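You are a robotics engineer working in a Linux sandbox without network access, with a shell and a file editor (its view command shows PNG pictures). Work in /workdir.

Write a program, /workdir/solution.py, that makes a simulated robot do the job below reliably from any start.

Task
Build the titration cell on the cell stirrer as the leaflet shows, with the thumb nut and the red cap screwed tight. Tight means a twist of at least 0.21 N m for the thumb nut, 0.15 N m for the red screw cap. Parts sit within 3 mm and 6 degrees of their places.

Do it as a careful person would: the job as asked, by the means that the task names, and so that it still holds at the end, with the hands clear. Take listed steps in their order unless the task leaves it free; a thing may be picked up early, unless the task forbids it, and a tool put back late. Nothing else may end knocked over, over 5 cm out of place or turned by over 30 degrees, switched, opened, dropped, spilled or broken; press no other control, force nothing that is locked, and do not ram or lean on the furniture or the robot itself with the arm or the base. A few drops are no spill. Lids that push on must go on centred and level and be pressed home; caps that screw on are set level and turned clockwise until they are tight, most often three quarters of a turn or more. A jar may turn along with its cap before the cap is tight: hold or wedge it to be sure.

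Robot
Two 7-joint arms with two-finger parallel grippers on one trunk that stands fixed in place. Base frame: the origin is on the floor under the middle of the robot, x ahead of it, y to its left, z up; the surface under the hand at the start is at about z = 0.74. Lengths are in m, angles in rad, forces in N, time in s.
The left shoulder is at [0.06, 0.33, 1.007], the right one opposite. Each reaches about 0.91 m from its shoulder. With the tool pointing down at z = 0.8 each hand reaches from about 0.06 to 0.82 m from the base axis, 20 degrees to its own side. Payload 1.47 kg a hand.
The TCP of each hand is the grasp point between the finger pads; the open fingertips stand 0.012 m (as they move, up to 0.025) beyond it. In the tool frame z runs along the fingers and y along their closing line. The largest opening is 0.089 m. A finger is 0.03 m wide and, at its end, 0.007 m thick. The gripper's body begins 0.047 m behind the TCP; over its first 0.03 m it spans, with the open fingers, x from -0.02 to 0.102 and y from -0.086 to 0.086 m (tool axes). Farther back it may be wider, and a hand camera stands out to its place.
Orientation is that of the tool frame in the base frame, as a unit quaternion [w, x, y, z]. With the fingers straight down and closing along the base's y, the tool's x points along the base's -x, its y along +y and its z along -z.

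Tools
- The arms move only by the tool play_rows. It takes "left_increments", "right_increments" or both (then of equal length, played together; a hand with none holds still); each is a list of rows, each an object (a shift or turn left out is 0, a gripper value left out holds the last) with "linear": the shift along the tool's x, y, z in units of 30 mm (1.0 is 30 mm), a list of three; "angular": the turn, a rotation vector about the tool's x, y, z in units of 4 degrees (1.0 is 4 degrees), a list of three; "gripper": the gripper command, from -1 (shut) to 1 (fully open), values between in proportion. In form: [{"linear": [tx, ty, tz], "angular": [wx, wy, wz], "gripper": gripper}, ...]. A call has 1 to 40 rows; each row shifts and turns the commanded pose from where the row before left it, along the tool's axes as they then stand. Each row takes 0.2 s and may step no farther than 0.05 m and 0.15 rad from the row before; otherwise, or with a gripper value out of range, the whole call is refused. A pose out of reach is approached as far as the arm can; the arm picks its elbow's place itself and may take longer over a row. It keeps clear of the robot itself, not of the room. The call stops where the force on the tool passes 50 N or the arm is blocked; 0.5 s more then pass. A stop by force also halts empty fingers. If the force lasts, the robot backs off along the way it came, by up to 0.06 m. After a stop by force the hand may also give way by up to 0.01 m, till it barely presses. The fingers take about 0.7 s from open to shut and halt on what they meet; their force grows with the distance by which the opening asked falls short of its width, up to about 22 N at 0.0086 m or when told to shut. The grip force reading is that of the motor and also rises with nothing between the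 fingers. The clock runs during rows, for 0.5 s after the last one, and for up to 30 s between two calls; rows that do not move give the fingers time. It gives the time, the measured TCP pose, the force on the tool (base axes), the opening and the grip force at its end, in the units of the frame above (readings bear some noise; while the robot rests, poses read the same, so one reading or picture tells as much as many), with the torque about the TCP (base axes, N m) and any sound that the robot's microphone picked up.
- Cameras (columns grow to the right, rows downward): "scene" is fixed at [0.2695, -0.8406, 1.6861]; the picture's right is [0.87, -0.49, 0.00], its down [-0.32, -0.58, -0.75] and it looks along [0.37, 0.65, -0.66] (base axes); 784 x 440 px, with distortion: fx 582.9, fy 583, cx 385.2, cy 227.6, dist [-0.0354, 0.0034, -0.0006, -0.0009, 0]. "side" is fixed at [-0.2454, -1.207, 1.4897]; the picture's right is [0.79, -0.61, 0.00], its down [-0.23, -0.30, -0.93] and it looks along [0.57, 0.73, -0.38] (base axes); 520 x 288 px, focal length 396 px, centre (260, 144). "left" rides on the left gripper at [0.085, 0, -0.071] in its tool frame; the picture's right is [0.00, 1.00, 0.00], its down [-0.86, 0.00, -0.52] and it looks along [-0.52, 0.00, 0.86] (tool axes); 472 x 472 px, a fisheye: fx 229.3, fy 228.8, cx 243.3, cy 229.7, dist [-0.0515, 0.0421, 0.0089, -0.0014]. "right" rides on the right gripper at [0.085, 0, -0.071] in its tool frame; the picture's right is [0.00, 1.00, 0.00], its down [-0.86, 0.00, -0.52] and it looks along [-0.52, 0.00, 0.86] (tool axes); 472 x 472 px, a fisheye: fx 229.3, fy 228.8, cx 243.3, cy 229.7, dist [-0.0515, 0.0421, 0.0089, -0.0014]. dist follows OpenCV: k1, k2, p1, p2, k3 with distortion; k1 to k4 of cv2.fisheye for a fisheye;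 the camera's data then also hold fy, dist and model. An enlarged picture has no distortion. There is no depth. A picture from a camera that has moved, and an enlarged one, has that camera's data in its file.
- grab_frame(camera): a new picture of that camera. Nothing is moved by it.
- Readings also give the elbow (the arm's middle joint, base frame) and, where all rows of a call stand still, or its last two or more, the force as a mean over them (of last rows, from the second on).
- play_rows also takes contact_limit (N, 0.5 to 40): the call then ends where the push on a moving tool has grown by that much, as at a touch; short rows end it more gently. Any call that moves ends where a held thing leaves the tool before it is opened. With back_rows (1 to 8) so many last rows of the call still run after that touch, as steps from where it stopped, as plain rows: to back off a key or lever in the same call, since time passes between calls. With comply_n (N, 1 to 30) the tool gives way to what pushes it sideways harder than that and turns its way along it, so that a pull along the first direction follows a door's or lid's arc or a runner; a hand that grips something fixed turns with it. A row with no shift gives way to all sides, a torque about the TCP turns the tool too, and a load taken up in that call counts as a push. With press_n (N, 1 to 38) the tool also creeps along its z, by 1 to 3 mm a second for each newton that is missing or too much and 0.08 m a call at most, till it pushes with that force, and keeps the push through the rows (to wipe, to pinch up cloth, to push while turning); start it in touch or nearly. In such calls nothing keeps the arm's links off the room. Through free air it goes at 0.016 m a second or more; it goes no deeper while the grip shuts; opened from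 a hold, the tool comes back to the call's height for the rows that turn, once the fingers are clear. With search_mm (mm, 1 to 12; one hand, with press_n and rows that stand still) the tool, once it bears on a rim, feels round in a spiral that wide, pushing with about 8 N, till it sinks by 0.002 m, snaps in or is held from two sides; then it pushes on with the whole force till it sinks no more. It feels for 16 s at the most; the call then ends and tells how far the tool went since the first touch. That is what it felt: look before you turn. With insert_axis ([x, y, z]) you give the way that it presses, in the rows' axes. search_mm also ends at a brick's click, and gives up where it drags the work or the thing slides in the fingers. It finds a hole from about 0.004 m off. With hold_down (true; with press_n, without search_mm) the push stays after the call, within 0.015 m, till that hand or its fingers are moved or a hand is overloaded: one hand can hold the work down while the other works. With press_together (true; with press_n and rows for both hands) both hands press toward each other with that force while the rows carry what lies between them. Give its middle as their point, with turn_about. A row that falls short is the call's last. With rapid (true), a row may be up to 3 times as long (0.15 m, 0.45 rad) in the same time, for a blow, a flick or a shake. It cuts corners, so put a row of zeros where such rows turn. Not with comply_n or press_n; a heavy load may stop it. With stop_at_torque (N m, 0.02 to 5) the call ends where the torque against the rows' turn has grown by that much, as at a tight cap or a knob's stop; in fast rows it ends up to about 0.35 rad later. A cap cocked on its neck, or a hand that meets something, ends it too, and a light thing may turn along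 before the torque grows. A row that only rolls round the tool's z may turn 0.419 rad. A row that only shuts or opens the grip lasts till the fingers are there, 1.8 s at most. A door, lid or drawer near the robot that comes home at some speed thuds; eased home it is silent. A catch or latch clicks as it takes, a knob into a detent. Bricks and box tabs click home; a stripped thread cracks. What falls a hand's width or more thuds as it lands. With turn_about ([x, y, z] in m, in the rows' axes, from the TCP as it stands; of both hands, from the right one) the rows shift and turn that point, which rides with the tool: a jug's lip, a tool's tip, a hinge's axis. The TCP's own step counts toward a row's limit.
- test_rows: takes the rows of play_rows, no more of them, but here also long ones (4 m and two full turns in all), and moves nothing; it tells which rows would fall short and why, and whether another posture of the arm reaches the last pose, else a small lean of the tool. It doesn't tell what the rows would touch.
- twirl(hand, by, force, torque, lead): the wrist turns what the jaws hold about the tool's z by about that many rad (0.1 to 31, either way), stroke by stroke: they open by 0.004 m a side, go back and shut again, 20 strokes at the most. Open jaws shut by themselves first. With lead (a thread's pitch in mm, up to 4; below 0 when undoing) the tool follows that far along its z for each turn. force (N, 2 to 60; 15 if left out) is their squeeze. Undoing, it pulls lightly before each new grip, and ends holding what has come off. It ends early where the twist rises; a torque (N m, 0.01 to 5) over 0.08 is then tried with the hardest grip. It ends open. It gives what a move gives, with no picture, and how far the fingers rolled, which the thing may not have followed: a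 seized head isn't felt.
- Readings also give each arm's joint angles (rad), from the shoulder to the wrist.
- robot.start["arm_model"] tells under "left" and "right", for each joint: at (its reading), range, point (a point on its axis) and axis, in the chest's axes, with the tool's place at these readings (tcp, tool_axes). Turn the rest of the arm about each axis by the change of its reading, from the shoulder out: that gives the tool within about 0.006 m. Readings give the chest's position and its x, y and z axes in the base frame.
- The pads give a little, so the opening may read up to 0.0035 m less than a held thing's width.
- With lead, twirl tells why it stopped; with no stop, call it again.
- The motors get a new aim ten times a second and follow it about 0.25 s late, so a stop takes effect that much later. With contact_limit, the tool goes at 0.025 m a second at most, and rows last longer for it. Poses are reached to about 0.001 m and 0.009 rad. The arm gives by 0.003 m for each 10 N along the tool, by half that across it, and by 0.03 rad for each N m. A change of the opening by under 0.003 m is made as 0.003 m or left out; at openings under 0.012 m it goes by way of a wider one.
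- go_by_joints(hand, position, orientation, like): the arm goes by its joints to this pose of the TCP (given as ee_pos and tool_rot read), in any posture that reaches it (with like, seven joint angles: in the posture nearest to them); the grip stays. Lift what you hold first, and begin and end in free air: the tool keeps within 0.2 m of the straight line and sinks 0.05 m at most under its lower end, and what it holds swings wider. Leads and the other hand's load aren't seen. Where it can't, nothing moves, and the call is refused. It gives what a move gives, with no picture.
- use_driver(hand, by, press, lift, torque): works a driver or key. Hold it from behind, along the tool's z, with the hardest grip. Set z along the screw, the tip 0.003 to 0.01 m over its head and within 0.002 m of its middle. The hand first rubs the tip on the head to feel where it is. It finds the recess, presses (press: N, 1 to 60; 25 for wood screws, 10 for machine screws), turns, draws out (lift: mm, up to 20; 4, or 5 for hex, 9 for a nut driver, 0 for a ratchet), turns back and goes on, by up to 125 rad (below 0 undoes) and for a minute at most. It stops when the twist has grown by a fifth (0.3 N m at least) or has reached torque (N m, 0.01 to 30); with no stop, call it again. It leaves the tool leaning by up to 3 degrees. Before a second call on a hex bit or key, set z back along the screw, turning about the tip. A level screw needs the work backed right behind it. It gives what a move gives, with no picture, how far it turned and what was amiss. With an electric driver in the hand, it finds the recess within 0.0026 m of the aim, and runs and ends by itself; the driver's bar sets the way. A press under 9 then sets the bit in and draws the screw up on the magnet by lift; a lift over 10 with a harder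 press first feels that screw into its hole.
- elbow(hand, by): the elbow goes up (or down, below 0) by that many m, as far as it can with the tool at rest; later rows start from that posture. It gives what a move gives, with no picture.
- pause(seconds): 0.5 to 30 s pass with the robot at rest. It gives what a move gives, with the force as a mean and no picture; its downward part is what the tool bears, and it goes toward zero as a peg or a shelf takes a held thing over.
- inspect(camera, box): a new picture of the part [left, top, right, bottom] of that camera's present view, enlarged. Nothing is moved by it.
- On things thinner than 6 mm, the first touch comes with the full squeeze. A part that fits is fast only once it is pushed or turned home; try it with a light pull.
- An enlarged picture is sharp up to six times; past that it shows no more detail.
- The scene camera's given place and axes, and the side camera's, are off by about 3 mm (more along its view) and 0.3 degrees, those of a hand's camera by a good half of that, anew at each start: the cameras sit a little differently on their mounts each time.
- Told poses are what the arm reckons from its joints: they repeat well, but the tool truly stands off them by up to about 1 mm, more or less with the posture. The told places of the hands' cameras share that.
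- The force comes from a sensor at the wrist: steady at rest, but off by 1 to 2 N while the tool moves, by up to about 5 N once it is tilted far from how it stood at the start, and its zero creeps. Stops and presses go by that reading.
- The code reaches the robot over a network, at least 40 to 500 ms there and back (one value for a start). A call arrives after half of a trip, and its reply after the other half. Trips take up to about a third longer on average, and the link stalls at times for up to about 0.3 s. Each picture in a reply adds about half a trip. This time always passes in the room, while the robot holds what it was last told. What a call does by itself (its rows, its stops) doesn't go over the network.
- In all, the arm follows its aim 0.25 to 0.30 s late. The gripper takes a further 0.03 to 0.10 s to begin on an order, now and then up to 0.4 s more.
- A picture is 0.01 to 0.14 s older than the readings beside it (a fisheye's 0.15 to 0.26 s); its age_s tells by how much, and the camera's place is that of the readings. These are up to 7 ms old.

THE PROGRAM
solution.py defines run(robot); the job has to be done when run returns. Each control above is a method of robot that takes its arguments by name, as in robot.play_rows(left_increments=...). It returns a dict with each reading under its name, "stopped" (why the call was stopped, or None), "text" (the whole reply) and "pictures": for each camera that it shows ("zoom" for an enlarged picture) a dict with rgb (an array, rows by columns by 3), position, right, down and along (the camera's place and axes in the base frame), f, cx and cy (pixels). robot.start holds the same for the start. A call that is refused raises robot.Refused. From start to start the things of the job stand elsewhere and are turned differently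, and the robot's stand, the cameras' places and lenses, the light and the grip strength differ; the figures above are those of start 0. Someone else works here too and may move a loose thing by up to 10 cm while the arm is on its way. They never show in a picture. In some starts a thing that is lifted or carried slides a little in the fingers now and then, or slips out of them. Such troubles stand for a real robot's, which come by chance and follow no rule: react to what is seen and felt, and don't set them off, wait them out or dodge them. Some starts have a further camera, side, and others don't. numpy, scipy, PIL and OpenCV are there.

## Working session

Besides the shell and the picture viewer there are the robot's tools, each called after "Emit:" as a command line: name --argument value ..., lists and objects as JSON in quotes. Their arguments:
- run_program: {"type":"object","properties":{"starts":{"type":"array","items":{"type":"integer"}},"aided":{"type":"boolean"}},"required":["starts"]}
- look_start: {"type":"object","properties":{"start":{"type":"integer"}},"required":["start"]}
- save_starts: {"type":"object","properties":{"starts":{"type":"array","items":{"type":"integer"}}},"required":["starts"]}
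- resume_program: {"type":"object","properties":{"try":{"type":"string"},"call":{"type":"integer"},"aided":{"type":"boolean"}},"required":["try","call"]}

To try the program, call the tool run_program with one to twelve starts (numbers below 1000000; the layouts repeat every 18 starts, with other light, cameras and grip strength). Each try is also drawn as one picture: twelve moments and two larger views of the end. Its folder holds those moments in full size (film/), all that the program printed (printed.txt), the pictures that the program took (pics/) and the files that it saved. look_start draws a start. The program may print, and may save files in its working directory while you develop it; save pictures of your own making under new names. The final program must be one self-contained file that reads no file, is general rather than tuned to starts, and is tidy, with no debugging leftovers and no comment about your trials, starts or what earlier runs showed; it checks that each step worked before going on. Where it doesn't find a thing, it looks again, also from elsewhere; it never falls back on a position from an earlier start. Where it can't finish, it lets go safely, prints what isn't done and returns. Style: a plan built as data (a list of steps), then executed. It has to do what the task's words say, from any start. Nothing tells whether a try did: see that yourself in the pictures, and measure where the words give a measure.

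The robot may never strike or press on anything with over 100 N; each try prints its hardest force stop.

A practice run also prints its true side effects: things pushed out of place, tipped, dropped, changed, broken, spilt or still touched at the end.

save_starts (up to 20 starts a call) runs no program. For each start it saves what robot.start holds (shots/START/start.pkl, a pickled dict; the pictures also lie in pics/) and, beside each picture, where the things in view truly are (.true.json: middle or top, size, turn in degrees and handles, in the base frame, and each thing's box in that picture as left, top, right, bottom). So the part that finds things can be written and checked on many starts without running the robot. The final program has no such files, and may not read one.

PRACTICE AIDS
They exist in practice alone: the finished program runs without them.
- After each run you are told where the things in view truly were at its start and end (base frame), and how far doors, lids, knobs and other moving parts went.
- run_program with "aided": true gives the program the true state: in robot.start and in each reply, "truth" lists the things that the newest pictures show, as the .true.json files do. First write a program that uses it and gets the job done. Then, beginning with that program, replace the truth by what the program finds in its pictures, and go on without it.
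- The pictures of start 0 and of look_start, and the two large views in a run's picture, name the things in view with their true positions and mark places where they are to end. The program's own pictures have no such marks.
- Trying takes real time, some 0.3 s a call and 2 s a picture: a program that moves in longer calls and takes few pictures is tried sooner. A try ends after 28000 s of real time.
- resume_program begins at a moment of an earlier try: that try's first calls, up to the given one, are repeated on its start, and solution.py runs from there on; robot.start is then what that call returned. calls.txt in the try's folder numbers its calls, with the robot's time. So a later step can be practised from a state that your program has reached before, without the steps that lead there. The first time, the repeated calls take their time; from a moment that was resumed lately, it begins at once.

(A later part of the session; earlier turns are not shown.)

```bash
cd /workdir && cat src/c_vision.py src/d_hand.py
```

```text
# ---------------------------------------------------------------- seeing

HUES = {"blue": (-0.35, 0.51), "red": (1.0, -0.04), "yellow": (0.15, -0.8), "green": (-0.5, -0.26),
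        "purple": (0.3, 0.42), "wood": (0.11, -0.26)}       # log red over green, log blue over green


class View:
    """An enlarged picture from a hand's camera. `screens` are point sets whose hulls hide what lies behind them."""

    def __init__(self, picture, camera, screens, white=None):
        self.eye, self.focal = camera[:3, 3], picture["f"]
        lens = np.array([[self.focal, 0, picture["cx"]], [0, self.focal, picture["cy"]], [0, 0, 1]])
        self.lens = lens @ inverse(camera)[:3]
        self.open = np.ones(picture["rgb"].shape[:2], np.float32)
        for points in screens:
            pixels = carry(self.lens, points)
            pixels = pixels[pixels[:, 2] > 0.005]
            if len(pixels):
                hull = cv2.convexHull((pixels[:, :2] / pixels[:, 2:]).astype(np.int32))
                cv2.fillConvexPoly(self.open, hull, 0)
        log = np.log(cv2.GaussianBlur(picture["rgb"].astype(np.float32), (0, 0), 0.8) + 6)
        self.white = np.median(log[:len(log) * 2 // 3], (0, 1)) if white is None else white
        red, green, blue = np.moveaxis(log - self.white, 2, 0)
        self.tint, self.light = (red - green) + 1j * (blue - green), (red + green + blue) / 3
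        self.shades = {}

    def shade(self, name, blur):
        """A picture in which what is `name` stands about 1 over its surroundings."""
        if (name, blur) not in self.shades:
            if name in HUES:
                match = self.tint / complex(*HUES[name])
                image = np.clip(match.real - np.abs(match.imag), 0, 1.3)
            elif name == "rim":
                image = 3 * self.light + 8 * self.tint.real - 28 * self.tint.imag
            elif name == "paper":
                ink = np.clip((cv2.blur(self.light, (7, 7)) - self.light - 0.05) / 0.02, 0, 3)
                cream = -cv2.blur(self.tint.imag, (7, 7)) / 0.1
                image = (ink + np.clip(cream, -0.5, 1)) * (cream < 2)
            else:
                by_light, by_tint = {"dark": (-1.5, -2.0), "pale": (4.0, -3.0), "grey": (0.0, -4.0)}[name]
                image = by_light * self.light + by_tint * np.abs(self.tint).clip(0.08 * (name == "grey"))
            self.shades[name, blur] = cv2.GaussianBlur(image.astype(np.float32), (0, 0), blur)
        return self.shades[name, blur]

    def sample(self, image, poses, points):
        """An image's values at points (one set for each pose), and whether these are in plain view."""
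        u, v, depth = np.moveaxis(carry((self.lens @ poses).astype(np.float32), points.astype(np.float32)), 2, 0)
        u, v = u / np.maximum(depth, 1e-3), v / np.maximum(depth, 1e-3)
        return cv2.remap(image, u, v, cv2.INTER_LINEAR), cv2.remap(self.open, u, v, cv2.INTER_NEAREST)


def likeness(views, edges, poses, scale, count=32):
    """How well the pictures show these edges for each pose, from -1 to 1, judged `scale` to either side of them."""
    total, seen = np.zeros(len(poses)), np.zeros(len(poses))
    for view in views:
        pixels = carry(view.lens, poses[:, :3, 3])
        inside = np.abs(pixels[:, :2] / pixels[:, 2:] - len(view.open) / 2).max(1) < 1.5 * len(view.open)
        chosen = np.flatnonzero(inside & (pixels[:, 2] > 0))
        for some in np.array_split(chosen, len(chosen) // 20000 + 1) if len(chosen) else ():
            blur = max(0.5, round(0.8 * scale * view.focal / np.median(pixels[chosen, 2])) / 2)
            eye = np.einsum("nji,nj->ni", poses[some, :3, :3], view.eye - poses[some, :3, 3])
            for edge in edges:
                image = view.shade(edge.shade, blur)
                (inner, inner_seen), (outer, outer_seen) = (view.sample(image, poses[some], points)
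                                                            for points in edge.probes(eye, scale, count))
                total[some] += (np.tanh(1.5 * (inner - outer)) * inner_seen * outer_seen).sum(1)
                seen[some] += (inner_seen * outer_seen).sum(1)
    return 1.4 * total / (seen + 0.4 * count * len(edges))


def nudged(pose, steps):
    """The pose shifted by steps[:, :3] and turned about its own origin by steps[:, 3:], along the base's axes."""
    poses = pose_of(rotvec=steps[:, 3:]) @ pose
    poses[:, :3, 3] = pose[:3, 3] + steps[:, :3]
    return poses


def ways_on_table(kind):
    return np.eye(6)[:2] if kind.round else np.eye(6)[[0, 1, 5]] / [[1], [1], [kind.extent]]


def refine(views, edges, pose, ways, scales):
    """Climbs from a pose to the one that the pictures show best; gives it with its likeness."""
    steps = np.array(list(itertools.product((0, -1, 1), repeat=len(ways)))) @ ways
    for scale in scales:
        for stride in (scale / 2, scale / 5, scale / 12):
            for _ in range(6):
                poses = nudged(pose, steps * stride)
                scores = likeness(views, edges, poses, scale)
                pose = poses[scores.argmax()]
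                if scores.argmax() == 0:
                    break
    return pose, scores.max()


def search(views, kind, stance, area):
    """The best pose for a thing that stands like `stance` somewhere in an area, with its likeness."""
    grain, edges = kind.grain * MM, kind.edges
    yaws = np.zeros(1) if kind.round else np.arange(-np.pi, np.pi, min(grain / kind.extent * 1.5, 0.2))
    centred = [solid for solid in edges if not any(solid.at + solid.half)]
    places = lattice(*area, grain)
    poses = np.repeat((spin(np.zeros(1) if centred else yaws[yaws < 0]) @ stance)[:, None], len(places), 1)
    poses[..., :2, 3] = places
    scores = np.array([likeness(views, centred or edges, turned, grain, 16 if centred else 32) for turned in poses])
    scores, found = scores.max(0), []
    for _ in range(6):
        if np.isfinite(scores.max()):
            place = places[scores.argmax()]
            scores[norm(places - place, axis=1) < 3 * grain] = -np.inf
            turned = spin(yaws) @ stance
            turned[:, :2, 3] = place
            best = turned[likeness(views, edges, turned, grain).argmax()]
            found.append(refine(views, edges, best, ways_on_table(kind), (grain, grain / 2)))
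    return max(found, key=lambda pair: pair[1])


# ---------------------------------------------------------------- hands and arms

CAMERA = np.array([85.0, 0.0, -71.0]) * MM
MOUNT = pose_of(CAMERA, (0, np.radians(-31.12), 0)) @ spin(np.pi / 2)      # its axes: right, down and along
FULL_OPENING = 0.089
ELBOW_LIMIT = 0.356     # farther to the left, the elbow may meet the wall


def fingertip(opening):
    """How far the fingertips stand beyond the TCP."""
    return np.sqrt(0.055 ** 2 - (opening / 2 - 0.0095) ** 2) - 0.030


def finger_boxes(opening):
    """Plates, spines, knuckles and linkages of both fingers, as pairs of corners in the tool frame."""
    boxes = [[(-16, 0, -40), (16, 7, 0)], [(-8.3, 7, -40), (8.3, 13.5, -8)], [(-14, 2, -58), (14, 17, -39)]]
    boxes += [[(-14, 10 + 7 * k, -80), (14, 17 + 7 * k, -44 - 6.5 * k)] for k in (1, 2, 3, 4)]
    boxes = MM * np.array(boxes) + (0, opening / 2, fingertip(opening))
    return np.concatenate([boxes, boxes * (1, -1, 1)])


PALM, *BACK_OF_HAND = MM * np.array([[(-22, -51, -150), (38, 51, -47)], [(-58, -19, -125), (-33, 19, -82)],
                                     [(75, -16, -104), (115, 16, -66)], [(-50, -50, -290), (50, 50, -150)]])


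def hand_points(opening, spacing):
    """Points all over the hand and the wrist, in the tool frame."""
    fingers = [lattice(*box, spacing * (1 if box[1, 2] > 0 else 1.6)) for box in finger_boxes(opening)]
    return np.concatenate(fingers + [lattice(*box, spacing * 3.5) for box in (PALM, *BACK_OF_HAND)])


def camera_equations(tools, point):
    """Least squares for a camera's error, given looks at one point from several tool poses.

    Gives the normal matrix, and how the error would shift the point's apparent place from the mean, in each look.
    """
    rays, axes = (point - carry(tools, CAMERA[None])), np.swapaxes(tools[:, :3, :3], 1, 2)
    moves = np.concatenate([axes, np.cross(axes, rays)], 1)
    shifts = np.swapaxes(moves[..., 2:] * rays[..., :2] / rays[..., 2:] - moves[..., :2], 1, 2)
    shifts = (shifts - shifts.mean(0)).reshape(-1, 6)
    return shifts.T @ shifts + np.diag((0.2 * MM / np.repeat([2 * MM, 0.003], 3)) ** 2), shifts


class Kinematics:
    """Joint angles and poses of one arm. Postures are solved with the elbow upright, in the arm's own plane."""

    def __init__(self, model, chest):
        self.told = np.array(model["at"])
        self.points = np.array(model["point"]) + chest
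        self.axes = np.array(model["axis"]) / norm(model["axis"], axis=1, keepdims=True)
        self.tool = pose_of(np.add(model["tcp"], chest), Rotation.from_matrix(model["tool_axes"]).inv().as_rotvec())

    def forward(self, angles):
        """For rows of angles: the tool's poses, and a point on each joint's axis with that axis."""
        pose, points, axes = np.tile(np.eye(4), (len(angles), 1, 1)), [], []
        for point, axis, change in zip(self.points, self.axes, (angles - self.told).T):
            points.append(carry(pose, point[None])[:, 0])
            axes.append(pose[:, :3, :3] @ axis)
            pose = pose @ pose_of(point, np.outer(change, axis)) @ pose_of(-point)
        return pose @ self.tool, np.stack(points, 1), np.stack(axes, 1)

    def solve(self, poses):
        """Angles for poses, and how much each posture strains the arm (infinite if it is out of reach)."""
        shape, poses = poses.shape[:-2], poses.reshape(-1, 4, 4)
        wrist = poses[:, :3, 3] - 0.247 * poses[:, :3, 2] - self.points[0]
        angles = np.tile([0.0, 0.2, 0.0, 1.6, 0.0, 1.2, 0.0], (len(poses), 1))
        angles[:, 0] = np.arctan2(wrist[:, 1], wrist[:, 0]) * self.axes[0, 2]
        tool, _, axes = self.forward(angles)
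        wanted = inverse(tool) @ poses
        angles[:, 6] = np.arctan2(wanted[:, 1, 0], wanted[:, 0, 0]) * (axes[:, 6] * tool[:, :3, 2]).sum(1)
        for _ in range(14):
            tool, points, axes = self.forward(angles)
            error = np.c_[poses[:, :3, 3] - tool[:, :3, 3], 0.25 * rotvec_of(poses @ inverse(tool))]
            moves = np.concatenate([np.cross(axes, tool[:, None, :3, 3] - points), 0.25 * axes], 2)
            moves[:, 2] = 0
            damped = np.swapaxes(moves, 1, 2) @ moves + 1e-4 * np.eye(6)
            step = (moves @ np.linalg.solve(damped, error[..., None]))[..., 0]
            angles += step * 0.4 / np.abs(step).max(1, keepdims=True).clip(0.4)
        elbow, bend, roll = angles[:, 3], angles[:, 5], np.abs(angles[:, 6])
        # how near the arm is to each of its limits: 1 at the limit, 0 where it is at ease
        near = np.max([(0.8 - elbow) / 0.25, (elbow - 2.6) / 0.3, (0.4 - bend) / 0.25, (roll - 2.2) / 0.5,
                       (points[:, 3, 1] - ELBOW_LIMIT) / 0.012 + 1], 0).clip(0)
        strain = 3 * (1.1 - elbow).clip(0) + 0.1 * roll + 8 * near ** 2
        strain[(near > 1) | (norm(error, axis=1) > MM)] = np.inf
        return angles.reshape(shape + (7,)), strain.reshape(shape)


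@dataclass
class Load:
    """A part in a hand, and where it was taken from."""
    name: str
    in_hand: np.ndarray     # its pose in the tool frame
    support: str            # what it stood in; None for the table
    origin: np.ndarray      # its pose on that

    @property
    def kind(self):
        return KINDS[self.name]


class Arm:
    """The moves, the touch and the sight of one arm."""

    def __init__(self, robot, side, readings):
        self.robot, self.side, self.readings = robot, side, readings
        self.kinematics = Kinematics(robot.start["arm_model"][side], robot.start["chest position"])
        self.outward = 1 if side == "left" else -1
        self.home = pose_of((0.22, 0.33 * self.outward, 1.15)) @ attitude(0.0, 0.26)
        self.hub = pose_of((0.45, 0.28 * self.outward, 1.12)) @ attitude(0.0, 0.26)
        self.mount = MOUNT                          # the camera's pose in the tool frame
        self.white = None                           # the table's colour, as this camera shows it
        self.load = None                            # the part that it holds
        self.aim = self.pose                        # the commanded pose

    def read(self, what):
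        return np.array(self.readings[f"{self.side}_{what}"])

    @property
    def pose(self):
        return pose_of(self.read("ee_pos"), Rotation.from_quat(np.roll(self.read("tool_rot"), -1)).as_rotvec())

    @property
    def holds(self):
        return self.load is not None and self.read("width") / MM > self.load.kind.grip.width - 5

    def call(self, control, may_stop=False, **arguments):
        try:
            reply = getattr(self.robot, control)(**arguments)
        except self.robot.Refused as refusal:
            raise Trouble(f"the {self.side} arm refused a move: {refusal}") from refusal
        self.readings.update(reply)
        if reply["stopped"]:
            self.aim = self.pose
        if self.load and not self.holds:
            raise Trouble(f"the {self.load.name} slipped out of the fingers")
        if reply["stopped"] and not may_stop:
            raise Trouble(f"the {self.side} arm was stopped: {reply['stopped']}")
        return reply

    def play(self, rows, **options):
        """Plays rows; tells whether one of the options ended them early."""
        may_stop = bool(options.keys() - {"turn_about"})
        for first in range(0, len(rows), 40):
            arguments = {f"{self.side}_increments": rows[first:first + 40], **options}
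            if self.call("play_rows", may_stop, **arguments)["stopped"]:
                return True
        return False

    def follow(self, poses, **options):
        """Moves the tool through poses, one row for each."""
        steps, self.aim = inverse(np.r_[[self.aim], poses[:-1]]) @ poses, poses[-1]
        rows = [{"linear": (step[:3, 3] / 0.03).tolist(), "angular": (rotvec_of(step) / np.radians(4)).tolist()}
                for step in steps]
        return self.play(rows, **options)

    def glide(self, goal, stride=0.015, **options):
        """Moves the tool along a straight line."""
        shift, turn = (goal - self.aim)[:3, 3], rotvec_of(goal @ inverse(self.aim))
        count = int(max(norm(shift) / stride, norm(turn) / 0.12)) + 1
        return self.follow(nudged(self.aim, np.outer(np.arange(1, count + 1) / count, np.r_[shift, turn])), **options)

    def sink_to(self, height, force=5.0):
        """Lowers the TCP gently to a height or to a touch; gives how far short of the height it is."""
        far = lift(height - self.aim[2, 3]) @ self.aim
        if self.aim[2, 3] - height < 0.03 or not self.glide(lift(0.018) @ far, 0.005, contact_limit=force):
            self.glide(far, 0.003, contact_limit=force)
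        return self.pose[2, 3] - height

    def feel(self):
        """Feels round for the hole under the held part and lets the part sink into it."""
        self.play([{}] * 8, press_n=8, search_mm=4, insert_axis=(-self.aim[2, :3]).tolist())
        self.aim = self.pose

    def press_along(self, shift, force):
        """Presses down on what the held part touches and moves sideways meanwhile."""
        count = int(norm(shift) / MM) + 1
        rows = [{}] * 5 + [{"linear": (shift @ self.aim[:3, :3] / count / 0.03).tolist()}] * count + [{}] * 2
        self.play(rows, press_n=force, insert_axis=(-self.aim[2, :3]).tolist())
        self.aim = self.pose

    def ease(self, idle):
        """Rises until the tool no longer presses; `idle` is what it bears in free air."""
        for _ in range(5):
            push = self.read("wrist_force")[2] - idle
            if push > 1.2:
                self.glide(lift(0.45 * MM * push) @ self.aim)
        self.aim = self.pose

    def turn(self, pivot, angle, **options):
        """Turns the tool clockwise about the vertical through a point of the tool frame."""
        count = int(abs(angle) / 0.135) + 1
        row = {"angular": (-self.aim[2, :3] * angle / count / np.radians(4)).tolist()}
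        stopped = self.play([row] * count, turn_about=pivot.tolist(), **options)
        self.aim = self.pose
        return stopped

    def twist(self, pivot):
        """The torque that the tool feels about the vertical through a point of the tool frame."""
        return (self.read("wrist_torque") - np.cross(self.pose[:3, :3] @ pivot, self.read("wrist_force")))[2]

    def swing(self, pose, angles):
        quaternion = np.roll(Rotation.from_matrix(pose[:3, :3]).as_quat(), 1)
        self.call("go_by_joints", hand=self.side, position=pose[:3, 3].tolist(), orientation=quaternion.tolist(),
                  like=angles.tolist())
        self.aim = pose

    def open_to(self, opening):
        self.play([{"gripper": float(np.clip(2 * opening / FULL_OPENING - 1, -1, 1))}])

    def rest(self):
        self.call("pause", seconds=0.5)

    def screens(self, with_load=True):
        """Outlines of what the hand and its load hide from the camera."""
        boxes = [*finger_boxes(self.read("width")), PALM]
        hulls = [lattice(box.min(0) - MM, box.max(0) + MM) for box in boxes]
        if self.load and with_load:
            hulls += [carry(self.load.in_hand, solid.hull()) for solid in self.load.kind.body]
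        return [carry(self.pose, hull) for hull in hulls]

    def look(self, points, margin, screens=()):
        """An enlarged picture that takes in the points and a margin round them."""
        lens, camera = self.robot.start["pictures"][self.side], self.pose @ self.mount
        right, down, along = carry(inverse(camera), points).T
        aside = np.hypot(right, down) + 1e-9
        pixels = np.c_[right, down] * (lens["f"] * np.arctan2(aside, along) / aside)[:, None] + (lens["cx"], lens["cy"])
        half = np.clip(np.ptp(pixels, axis=0).max() / 2 + lens["f"] * margin / np.hypot(aside, along).mean(), 40, 140)
        middle = np.clip((pixels.min(0) + pixels.max(0)) / 2, half, len(lens["rgb"]) - half)
        corner, size = (middle - half).astype(int), int(2 * half)
        picture = self.call("inspect", camera=self.side, box=np.r_[corner, corner + size].tolist())["pictures"]["zoom"]
        return View(picture, camera, screens, self.white)
```

```bash
cd /workdir && cat src/e_room.py src/f_job.py
```

```text
# ---------------------------------------------------------------- the room: where things are, and ways round them

LEANS = np.radians(np.arange(0, 41, 5))
HEADINGS = np.radians(np.arange(0, 360, 10))
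OFFSETS = np.array([-9.0, -4.5, 0.0, 4.5, 9.0])     # of a part's axis from the middle of the pads, mm
TALLEST = TABLE + 0.11                              # no loose part reaches higher
TO_TAKE, TO_LEAVE = 10 * MM, 5 * MM                 # how much wider than a part the fingers open
NEIGHBOUR = Kind((Solid(5, 0, 30, at=(0, -300), half=(400, 290)), Solid(5, 0, 270, at=(250, -350), half=(150, 290))))
RESTING_HAND = Kind((Solid(100, 0, 900),))


def grasps_of(grip):
    """Tool poses in a part's frame, by lean, offset and heading, and how poor a hold each gives."""
    sine = np.sin(LEANS)[:, None]
    crossing = grip.floor + (OFFSETS + 16) * sine       # the height at which the pads' end crosses the part's axis
    overlap = np.minimum(grip.top - crossing, (15 - OFFSETS) / (sine + 1e-6))
    anchors = pose_of(np.r_[grip.at, 0] * MM) @ lift(crossing * MM)
    tools = pose_of(-np.outer(OFFSETS * MM, [1, 0, 0]) - fingertip(grip.width * MM) * UP)
    poses = anchors[:, :, None] @ attitude(HEADINGS[None, None], LEANS[:, None, None]) @ tools[None, :, None]
    cost = 1.7 * LEANS[:, None] + np.abs(OFFSETS + 12 * sine) / 15 + 0.3 * (6 - overlap).clip(0)
    # a part held off its middle would tip between the fingers unless they close along that line
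    tipping = 0.04 * np.abs(np.c_[np.cos(HEADINGS), np.sin(HEADINGS)] @ grip.at)
    return poses, np.where(overlap < 3, np.inf, cost)[..., None] + tipping


class Room:
    """What is known of the things on the table, and the planning that goes by it."""

    def __init__(self, arms):
        self.arms = arms
        self.where = {}     # poses of the things that are not in a hand
        self.on = {}        # what a thing stands in or on, if not the table

    def frame(self, name):
        """A thing's pose; the base frame for None, which stands for the table."""
        return self.where[name] if name else np.eye(4)

    def move(self, name, pose):
        """Notes a thing's new pose, and those of the things that stand on it."""
        for other in [other for other, base in self.on.items() if base == name]:
            self.move(other, pose @ inverse(self.where[name]) @ self.where[other])
        self.where[name] = pose

    def stack_under(self, name):
        """A thing and what it stands on, down to the one that stands on the table."""
        return [name] + (self.stack_under(self.on[name]) if name in self.on else [])

    def found(self, name, pose):
        """Notes a thing's new pose, and shifts along all that stands with it."""
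        lowest = self.stack_under(name)[-1]
        self.move(lowest, pose @ inverse(self.where[name]) @ self.where[lowest])

    def screens(self, name):
        """Outlines of what may stand between a camera and the upper edges of a thing."""
        level = carry(self.where[name], KINDS[name].rim)[:, 2].min()
        hulls = [carry(pose, solid.hull()) for other, pose in self.where.items() if other != name
                 for solid in KINDS[other].body if np.isinf(solid.wall)]
        return [np.maximum(hull, (-np.inf, -np.inf, level)) for hull in hulls if hull[:, 2].max() > level + 2 * MM]

    def clearance(self, arm, poses, points, without=None, upward=1.0):
        """For each tool pose, the smallest gap between points of the tool frame and anything else."""
        points = carry(poses.astype(np.float32), points.astype(np.float32))
        x, y, z = points.reshape(-1, 3).T
        gaps = np.minimum(np.minimum(FRONT_WALL - x, LEFT_WALL - y), np.minimum(upward * (z - TABLE), FAR))
        things = [(KINDS[name], pose) for name, pose in self.where.items() if name != without]
        things += [(RESTING_HAND, pose_of((*other.home[:2, 3], TABLE))) for other in self.arms if other is not arm]
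        for kind, pose in things + [(NEIGHBOUR, pose_of((0.6, -0.42, TABLE)))]:
            gaps = np.minimum(gaps, kind.gap(pose, points.reshape(-1, 3), upward))
        return gaps.reshape(points.shape[:-1]).min(-1)

    def moving_points(self, arm):
        points = hand_points(arm.read("width"), 0.011)
        return np.r_[points, carry(arm.load.in_hand, arm.load.kind.points)] if arm.load else points

    def above(self, arm, pose):
        """The lowest pose straight over this one at which the hand and its load are in free air."""
        poses = lift(np.arange(0.01, 0.2, 0.005)) @ pose
        gaps = self.clearance(arm, poses, self.moving_points(arm)).clip(max=0.018)
        return poses[np.argmax(gaps - 0.001 * (arm.kinematics.solve(poses)[1] - 2).clip(0))]

    def route(self, arm, goal):
        """Poses and postures through which the arm gets to a pose by its joints, clear of everything."""
        def raised(pose):
            inward = (arm.kinematics.points[0] - pose[:3, 3]) * (1, 1, 0)
            return [pose_of(height * (UP + slant * inward / norm(inward))) @ pose
                    for height in (0.03, 0.06, 0.1, 0.15, 0.2) for slant in (0.0, 0.5)]

        stops = np.array([arm.pose, *raised(arm.pose), arm.hub, *raised(goal), goal])
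        angles, strain = arm.kinematics.solve(stops)
        if np.isinf(strain[-1]):
            raise Trouble(f"the {arm.side} arm does not reach its goal")
        angles[0], points = arm.read("joint angles"), self.moving_points(arm)
        elbow_limit = max(ELBOW_LIMIT, arm.read("elbow")[1] + 3 * MM)
        needed = min(0.014, 0.8 * self.clearance(arm, stops[[0, -1]], points).min())

        @cache
        def is_free(first, second):
            tools, joints, _ = arm.kinematics.forward(np.linspace(angles[first], angles[second], 30))
            tools[:, :3, 3] += np.linspace(*(stops[[first, second], :3, 3] - tools[[0, -1], :3, 3]), 30)
            return joints[:, 3, 1].max() < elbow_limit and self.clearance(arm, tools, points).min() > needed

        usable = np.flatnonzero(np.isfinite(strain))
        choices = [[[]] + [[stop] for stop in usable if low <= stop < high]
                   for low, high in itertools.pairwise((1, 11, 12, 22))]
        routes = [[0, *sum(via, []), 22] for via in itertools.product(*choices)]
        routes.sort(key=lambda route: (norm(np.diff(stops[route, :3, 3], axis=0), axis=1) + 0.03).sum())
        for route in routes:
            if all(is_free(*leg) for leg in itertools.pairwise(route)):
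                return list(zip(stops[route[1:]], angles[route[1:]]))
        raise Trouble(f"the {arm.side} arm has no free way to its goal")

    def hidden(self, arm, poses, name):
        """For each tool pose, the share of a thing's edges that the load or other things hide from the camera."""
        targets = carry(self.where[name], KINDS[name].rim)
        eyes = carry(poses, CAMERA[None])
        sights = eyes[:, :, None] + (targets - eyes)[:, :, None] * np.linspace(0.1, 0.96, 36)[:, None]
        sights = sights.reshape(len(poses), -1, 3)
        hidden = np.min([KINDS[other].gap(at, sights.reshape(-1, 3)) for other, at in self.where.items()
                         if other != name], 0) < 0
        if arm.load:
            local = carry(inverse(poses @ arm.load.in_hand), sights).reshape(-1, 3)
            hidden |= (arm.load.kind.gap(np.eye(4), local) < 2 * MM) & (local[:, 2] > 0)
        return hidden.reshape(len(poses), len(targets), -1).any(2).mean(1)

    def vantage(self, arm, pose, name):
        """A pose near this one from which the camera sees a thing past the load and the other things."""
        heading = spin(np.arctan2(pose[1, 0], pose[0, 0]))
        shifts = carry(heading, lattice((-0.12, -0.09, 0.0), (0.0, 0.09, 0.12), 0.0301))
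        poses = pose_of(shifts) @ pose
        toward = carry(inverse(poses) @ self.where[name], KINDS[name].rim).mean(1) - CAMERA
        askew = np.arccos(toward @ MOUNT[:3, 2] / norm(toward, axis=1) * 0.999)
        cost = 4 * self.hidden(arm, poses, name) + 6 * norm(shifts, axis=1) + askew ** 2
        cost += 0.3 * arm.kinematics.solve(poses)[1]
        cost[self.clearance(arm, poses, self.moving_points(arm)) < 0.015] = np.inf
        return poses[cost.argmin()] if np.isfinite(cost.min()) else pose

    def plan_calibration(self, arm):
        """A thing, and tool poses over it from which looks at it tell the most about the camera's error."""
        options = []
        for name in set(self.where) - {"rack", "leaflet", "glass", "black electrode", "drying tube"}:
            point, chosen = carry(self.where[name], KINDS[name].rim).mean(0), []
            level = max(self.where[name][2, 3] + KINDS[name].height, TALLEST) + 0.05
            for back in (0.0, CAMERA[0]):
                poses = pose_of((*point[:2], level)) @ attitude(HEADINGS, 0.0) @ pose_of((-back, 0, 0))
                angles, strain = arm.kinematics.solve(poses)
                usable = np.flatnonzero((strain < 1.5) & (self.hidden(arm, poses, name) < 0.15)
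                                        & (self.clearance(arm, poses, self.moving_points(arm)) > 0.015))
                usable = usable[np.argsort(angles[usable, 6] * (-1 if back else 1))]
                chosen += [poses[index] for index in usable[::max(1, (len(usable) - 1) // 2)]]
            if len(chosen) > 3:
                options.append((-np.linalg.slogdet(camera_equations(np.array(chosen), point)[0])[1], name, chosen))
        return cheapest(options, f"the {arm.side} camera has nothing to be set by")

    def effort(self, arm, name, tools, spare, headroom):
        """The cost of working on a part at tool poses (by lean, offset and heading) and of rising from there."""
        plain = tools[:, tools.shape[1] // 2, None]
        strain = arm.kinematics.solve(np.array([plain, lift(headroom) @ plain]))[1].max(0)
        cost = np.repeat(strain, tools.shape[1], 1)
        points = hand_points(min(FULL_OPENING, KINDS[name].grip.width * MM + spare), 0.006)
        gaps = self.clearance(arm, tools[np.isfinite(cost)], points, without=name, upward=3.0)
        cost[np.isfinite(cost)] += np.where(gaps > 0.3 * MM, 4 * MM / gaps.clip(0.3 * MM), np.inf)
        return cost

    def headroom(self, name):
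        """How far over its grasp the hand waits for a last look at a part."""
        kind, foot = KINDS[name], self.where[name][2, 3]
        return max(foot + kind.height, TALLEST) - foot - kind.grip.floor * MM

    def plan_transfer(self, name, seat, depth):
        """The arm, and its tool's pose in the part's frame, that move a part best."""
        kind, (grasps, hold) = KINDS[name], grasps_of(KINDS[name].grip)
        options = []
        for arm in self.arms:
            taking = hold + self.effort(arm, name, self.where[name] @ grasps, TO_TAKE, self.headroom(name))
            leaving = self.effort(arm, name, seat @ grasps, TO_LEAVE, depth + 0.03)
            total = taking + (leaving.min(2, keepdims=True) if kind.round else leaving)
            options.append((total.min(), arm, grasps[np.unravel_index(total.argmin(), total.shape)]))
        return cheapest(options, f"no grasp takes the {name} to its place")

    def plan_seating(self, arm, seat, depth, drag=(0.0, 0.0, 0.0)):
        """The best turn for the held part at a seat; if it is to drag, the fingers should close along that way."""
        load = arm.load
        if not load.kind.round:
            return np.eye(4)
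        tools = seat @ spin(HEADINGS) @ inverse(load.in_hand)
        cost = self.effort(arm, load.name, tools[None, None], TO_LEAVE, depth + 0.03)[0, 0]
        cost += 6 * norm(np.cross(tools[:, :3, 1], drag), axis=1) ** 2
        return cheapest(zip(cost, spin(HEADINGS)), f"the {load.name} cannot be brought to its place")[0]

    def plan_strokes(self, name, tight):
        """The arm, its tool's pose in a screw part's frame at the start of a stroke, and the stroke's angle."""
        grasps, hold = grasps_of(KINDS[name].grip)
        options = []
        for arm in self.arms:
            worst = cost = hold + self.effort(arm, name, tight @ grasps, TO_TAKE, 0.04)
            for count in range(1, 14):
                worst = np.maximum(worst, np.roll(cost, count, 2))
                best = np.unravel_index(worst.argmin(), worst.shape)
                options.append((worst[best] + 12 / count, arm, grasps[best], count * HEADINGS[1]))
        return cheapest(options, f"no grasp turns the {name}")


def cheapest(options, complaint):
    cost, *choice = min(options, key=lambda option: option[0], default=[np.inf])
    if np.isinf(cost):
        raise Trouble(complaint)
    return choice


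# ---------------------------------------------------------------- skills

SURVEY_SPOTS = {"left": np.array([(0.70, 0.28), (0.46, 0.28), (0.62, 0.06)]),
                "right": np.array([(0.70, -0.20), (0.46, -0.26), (0.46, 0.0)])}
SEEN, LIKELY, SURE = 0.33, 0.45, 0.6    # likenesses: of a thing in its place, and of one that a search has found
CLOSE_SCALES = MM * np.array([3.0, 1.5, 0.7])


class Job:
    """The skills of which the steps are made."""

    def __init__(self, robot):
        readings = dict(robot.start)
        self.arms = [Arm(robot, side, readings) for side in ("left", "right")]
        self.room = Room(self.arms)
        self.where = self.room.where

    def go(self, arm, goal):
        if not np.allclose(goal, arm.aim):
            for pose, angles in self.room.route(arm, goal):
                arm.swing(pose, angles)

    def rise(self, arm):
        arm.glide(self.room.above(arm, arm.aim), 0.008)

    def park(self, arm):
        if norm(arm.pose[:3, 3] - arm.home[:3, 3]) > 0.02:
            self.go(arm, arm.home)

    def make_way_for(self, arm):
        for other in self.arms:
            if other is not arm:
                self.park(other)

    # -------- finding things

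    def overlook(self, arm, spot):
        """A wide picture from high over a spot of the table, or from as near to that as the arm gets."""
        shoulder = arm.kinematics.points[0, :2]
        heading = np.arctan2(*(spot - shoulder)[::-1])
        shifts, turns = lattice((-0.15, -0.12), (0.15, 0.12), 0.0301), np.array([0.0, -0.5, 0.5])
        poses = (pose_of(np.c_[spot + shifts, np.full(len(shifts), 1.16)])[:, None] @ attitude(heading + turns, 0.26)
                 @ pose_of(-CAMERA))
        cost = arm.kinematics.solve(poses)[1] + 12 * norm(shifts, axis=1)[:, None] + 0.4 * np.abs(turns)
        self.go(arm, poses[np.unravel_index(cost.argmin(), cost.shape)])
        arm.rest()
        return arm.look(np.array([[*spot, TABLE]]), 0.22, arm.screens())

    def survey(self, shift):
        """Pictures of the whole bench."""
        views = []
        for arm in self.arms:
            arm.open_to(FULL_OPENING)
            for spot in SURVEY_SPOTS[arm.side] + shift:
                views.append(self.overlook(arm, spot))
                arm.white = views[-1].white
            self.park(arm)
        return views

    def find_kit(self):
        for shift in ((0.0, 0.0), (0.04, -0.05), (-0.04, 0.03)):
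            views = self.survey(shift)
            for name in set(LOOSE) - set(self.where):
                stance = lift(TABLE) @ (LEAFLET_STANCE if name == "leaflet" else np.eye(4))
                pose, score = search(views, KINDS[name], stance, BENCH)
                if score > LIKELY:
                    self.where[name] = pose
            if set(LOOSE) <= set(self.where):
                break
        else:
            raise Trouble(f"not to be seen: {', '.join(sorted(set(LOOSE) - set(self.where)))}")

        def filled(rack):
            return {name: pose_of(carry(rack, MM * np.array([slot]))[0]) for name, slot in RACKED.items()}

        self.where.update(max(map(filled, self.where["rack"] @ HALF_TURNS), key=lambda parts: sum(
            likeness(views, KINDS[name].edges, pose[None], 4 * MM)[0] for name, pose in parts.items())))
        self.room.on.update(dict.fromkeys(RACKED, "rack"))

    def search_again(self, view, name, reach):
        """The best pose in a picture for a thing that has been moved, with its likeness."""
        old = self.where[name]
        area = np.clip(old[:2, 3] + [[-reach], [reach]], *BENCH)
        pose, score = search([view], KINDS[name], lift(old[2, 3]), area)
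        if KINDS[name].round:
            pose[:3, :3] = old[:3, :3]
        elif name == "rack":
            pose = max(pose @ HALF_TURNS, key=lambda turned: turned[:3, 0] @ old[:3, 0])
        return pose, score

    def review(self, arm, spot):
        """Looks down on a spot and notes what has been moved round it; tells whether all was in its place."""
        view, unmoved = self.overlook(arm, spot), True
        for name, old in list(self.where.items()):
            kind = KINDS[name]
            if name in self.room.on or name == "leaflet" or norm(old[:2, 3] - spot) > 0.2:
                continue
            if likeness([view], kind.edges, old[None], max(4, kind.grain) * MM)[0] < 0.3:
                pose, score = self.search_again(view, name, 0.12)
                if score > SURE:
                    self.room.found(name, pose)
                    unmoved = False
        return unmoved

    def seek(self, arm, name):
        """Looks for a thing that is no longer where it was: round that place, then all over the bench."""
        stack = self.room.stack_under(name)
        name = next((other for other in stack if not KINDS[other].round), stack[-1])
        finds = []
        for spot in (self.where[name][:2, 3], *SURVEY_SPOTS[arm.side]):
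            finds.append(self.search_again(self.overlook(arm, spot), name, np.inf))
            if finds[-1][1] > SURE:
                break
        pose, score = max(finds, key=lambda find: find[1])
        if score < LIKELY:
            raise Trouble(f"the {name} is not to be seen")
        self.room.found(name, pose)

    def measure(self, arm, name):
        """Takes a close look at a thing where it should be; gives its pose, or None if it is not there."""
        kind = KINDS[name]
        arm.rest()
        view = arm.look(carry(self.where[name], kind.rim), 0.015, arm.screens() + self.room.screens(name))
        nearby = pose_of(MM * lattice((-9, -9, 0), (9, 9, 0), 3)) @ self.where[name]
        pose = nearby[likeness([view], kind.edges, nearby, 3 * MM).argmax()]
        pose, _ = refine([view], kind.edges, pose, ways_on_table(kind), CLOSE_SCALES)
        return pose if likeness([view], kind.edges, pose[None], 2 * MM)[0] > SEEN else None

    def check_hold(self, arm):
        """Looks how the held part now sits in the fingers: it may have slid down, swivelled or tipped."""
        load, tool = arm.load, arm.pose
        kind, grip, held, closing = load.kind, load.kind.grip, tool @ load.in_hand, tool[:3, 1]
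        lever = held[:3, :3] @ np.r_[grip.at, (grip.floor + grip.top) / 2] * MM
        turns = np.array([closing] if kind.round else [UP, closing]) / max(kind.extent, 0.02)
        ways = np.r_[[[*UP, 0, 0, 0]], np.c_[np.cross(lever, turns), turns]]
        arm.rest()
        view = arm.look(carry(held, kind.points), 0.012, arm.screens(with_load=False))
        pose, score = refine([view], kind.edges, held, ways, CLOSE_SCALES)
        if abs(rotvec_of(pose @ inverse(held)) @ closing) < 0.045:
            pose, score = refine([view], kind.edges, held, ways[:-1], CLOSE_SCALES)
        if score > 0.2:
            load.in_hand = inverse(tool) @ pose

    def confirm(self, arm, name, pose):
        """Notes a thing's place as seen from a tool pose; tells whether it was about where it was thought to be."""
        self.go(arm, pose)
        seen = self.measure(arm, name)
        if seen is None:
            self.go(arm, self.room.vantage(arm, lift(0.05) @ pose, name))
            seen = self.measure(arm, name)
        if seen is None:
            self.seek(arm, name)
            return False
        shift = norm(seen[:3, 3] - self.where[name][:3, 3])
        self.room.found(name, seen)
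        return shift < 8 * MM

    def sight(self, arm, name, near):
        """Finds a thing's exact place from a vantage near the pose that `near` gives."""
        for _ in range(3):
            if self.confirm(arm, name, self.room.vantage(arm, near(), name)):
                return
        raise Trouble(f"the {name} does not stay where it is seen")

    # -------- handling things

    def close_on(self, arm, name, grasp):
        """Lowers the open fingers round a part and grips it; gives the part's pose in the tool frame."""
        grip, goal = KINDS[name].grip, self.where[name] @ grasp
        arm.glide(lift(arm.aim[2, 3] - goal[2, 3]) @ goal)
        if arm.sink_to(goal[2, 3], 6.0) > 3 * MM:
            raise Trouble(f"a finger met something beside the {name}")
        arm.open_to(0.0)
        if not -4 < arm.read("width") / MM - grip.width < 1.5:
            raise Trouble(f"the fingers did not close on the {name}")
        in_hand = inverse(arm.pose) @ self.where[name]
        in_hand[1, 3] -= carry(in_hand, MM * np.r_[grip.at, grip.top][None])[0, 1]
        return in_hand

    def take(self, name, destination, depth):
        """Picks a part up for the pose that `destination` gives; gives the arm that holds it."""
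        reviewed = False
        for _ in range(5):
            arm, grasp = self.room.plan_transfer(name, destination(), depth)
            self.make_way_for(arm)
            if not reviewed:
                reviewed = True
                if not self.review(arm, self.where[name][:2, 3]):
                    continue
            arm.open_to(KINDS[name].grip.width * MM + TO_TAKE)
            hover = self.room.above(arm, lift(self.room.headroom(name)) @ self.where[name] @ grasp)
            if self.confirm(arm, name, hover):
                self.go(arm, hover)
                in_hand = self.close_on(arm, name, grasp)
                support = self.room.on.pop(name, None)
                del self.where[name]
                arm.load = Load(name, in_hand, support, inverse(self.room.frame(support)) @ arm.pose @ in_hand)
                self.rise(arm)
                return arm
        raise Trouble(f"the {name} does not stay where it is seen")

    def aim_at(self, arm, base, seat, depth, drag=(0.0, 0.0, 0.0)):
        """Sights a base and the held part; gives the tool's pose that brings the part to a seat on that base."""
        def goal():
            return self.room.frame(base) @ seat @ turn @ inverse(arm.load.in_hand)

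        turn = self.room.plan_seating(arm, self.room.frame(base) @ seat, depth, drag)
        if base:
            self.sight(arm, base, lambda: self.room.above(arm, lift(depth) @ goal()))
        if arm.load.kind.grip.watched:
            self.check_hold(arm)
        return goal()

    def lower(self, arm, goal, depth):
        """Lowers the held part until it bears, into a hole if `depth` is given; checks that it got all the way."""
        self.go(arm, self.room.above(arm, lift(depth) @ goal))
        idle = arm.read("wrist_force")[2]
        short = arm.sink_to(goal[2, 3] - 4 * MM) - 4 * MM
        if depth and short > 1.5 * MM and arm.load.kind.round:
            arm.feel()
            short = arm.sink_to(goal[2, 3] - 4 * MM) - 4 * MM
        arm.ease(idle)
        return short

    def let_go(self, arm, support, seat):
        """Leaves the held part at a seat on its support: opens the fingers a little and draws them straight up."""
        load, arm.load = arm.load, None
        self.where[load.name] = self.room.frame(support) @ seat
        if support:
            self.room.on[load.name] = support
        arm.open_to(load.kind.grip.width * MM + TO_LEAVE)
        self.rise(arm)

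    def put_back(self, arm):
        load = arm.load
        depth = RACK_TOP - load.origin[2, 3] if load.support == "rack" else 0.0
        for _ in range(3):
            short = self.lower(arm, self.aim_at(arm, load.support, load.origin, depth), depth)
            if -3 * MM < short < 7 * MM:
                break
            self.rise(arm)
        self.let_go(arm, load.support, load.origin)

    def recover(self):
        """Leaves both hands empty and in free air."""
        for arm in self.arms:
            arm.aim = arm.pose
            if arm.holds:
                self.rise(arm)
                self.put_back(arm)
            elif arm.load:
                self.let_go(arm, arm.load.support, arm.load.origin)
            elif arm.pose[2, 3] < 1.05:
                arm.open_to(arm.read("width") + TO_LEAVE * (arm.read("finger_force") > 3))
                self.rise(arm)
```

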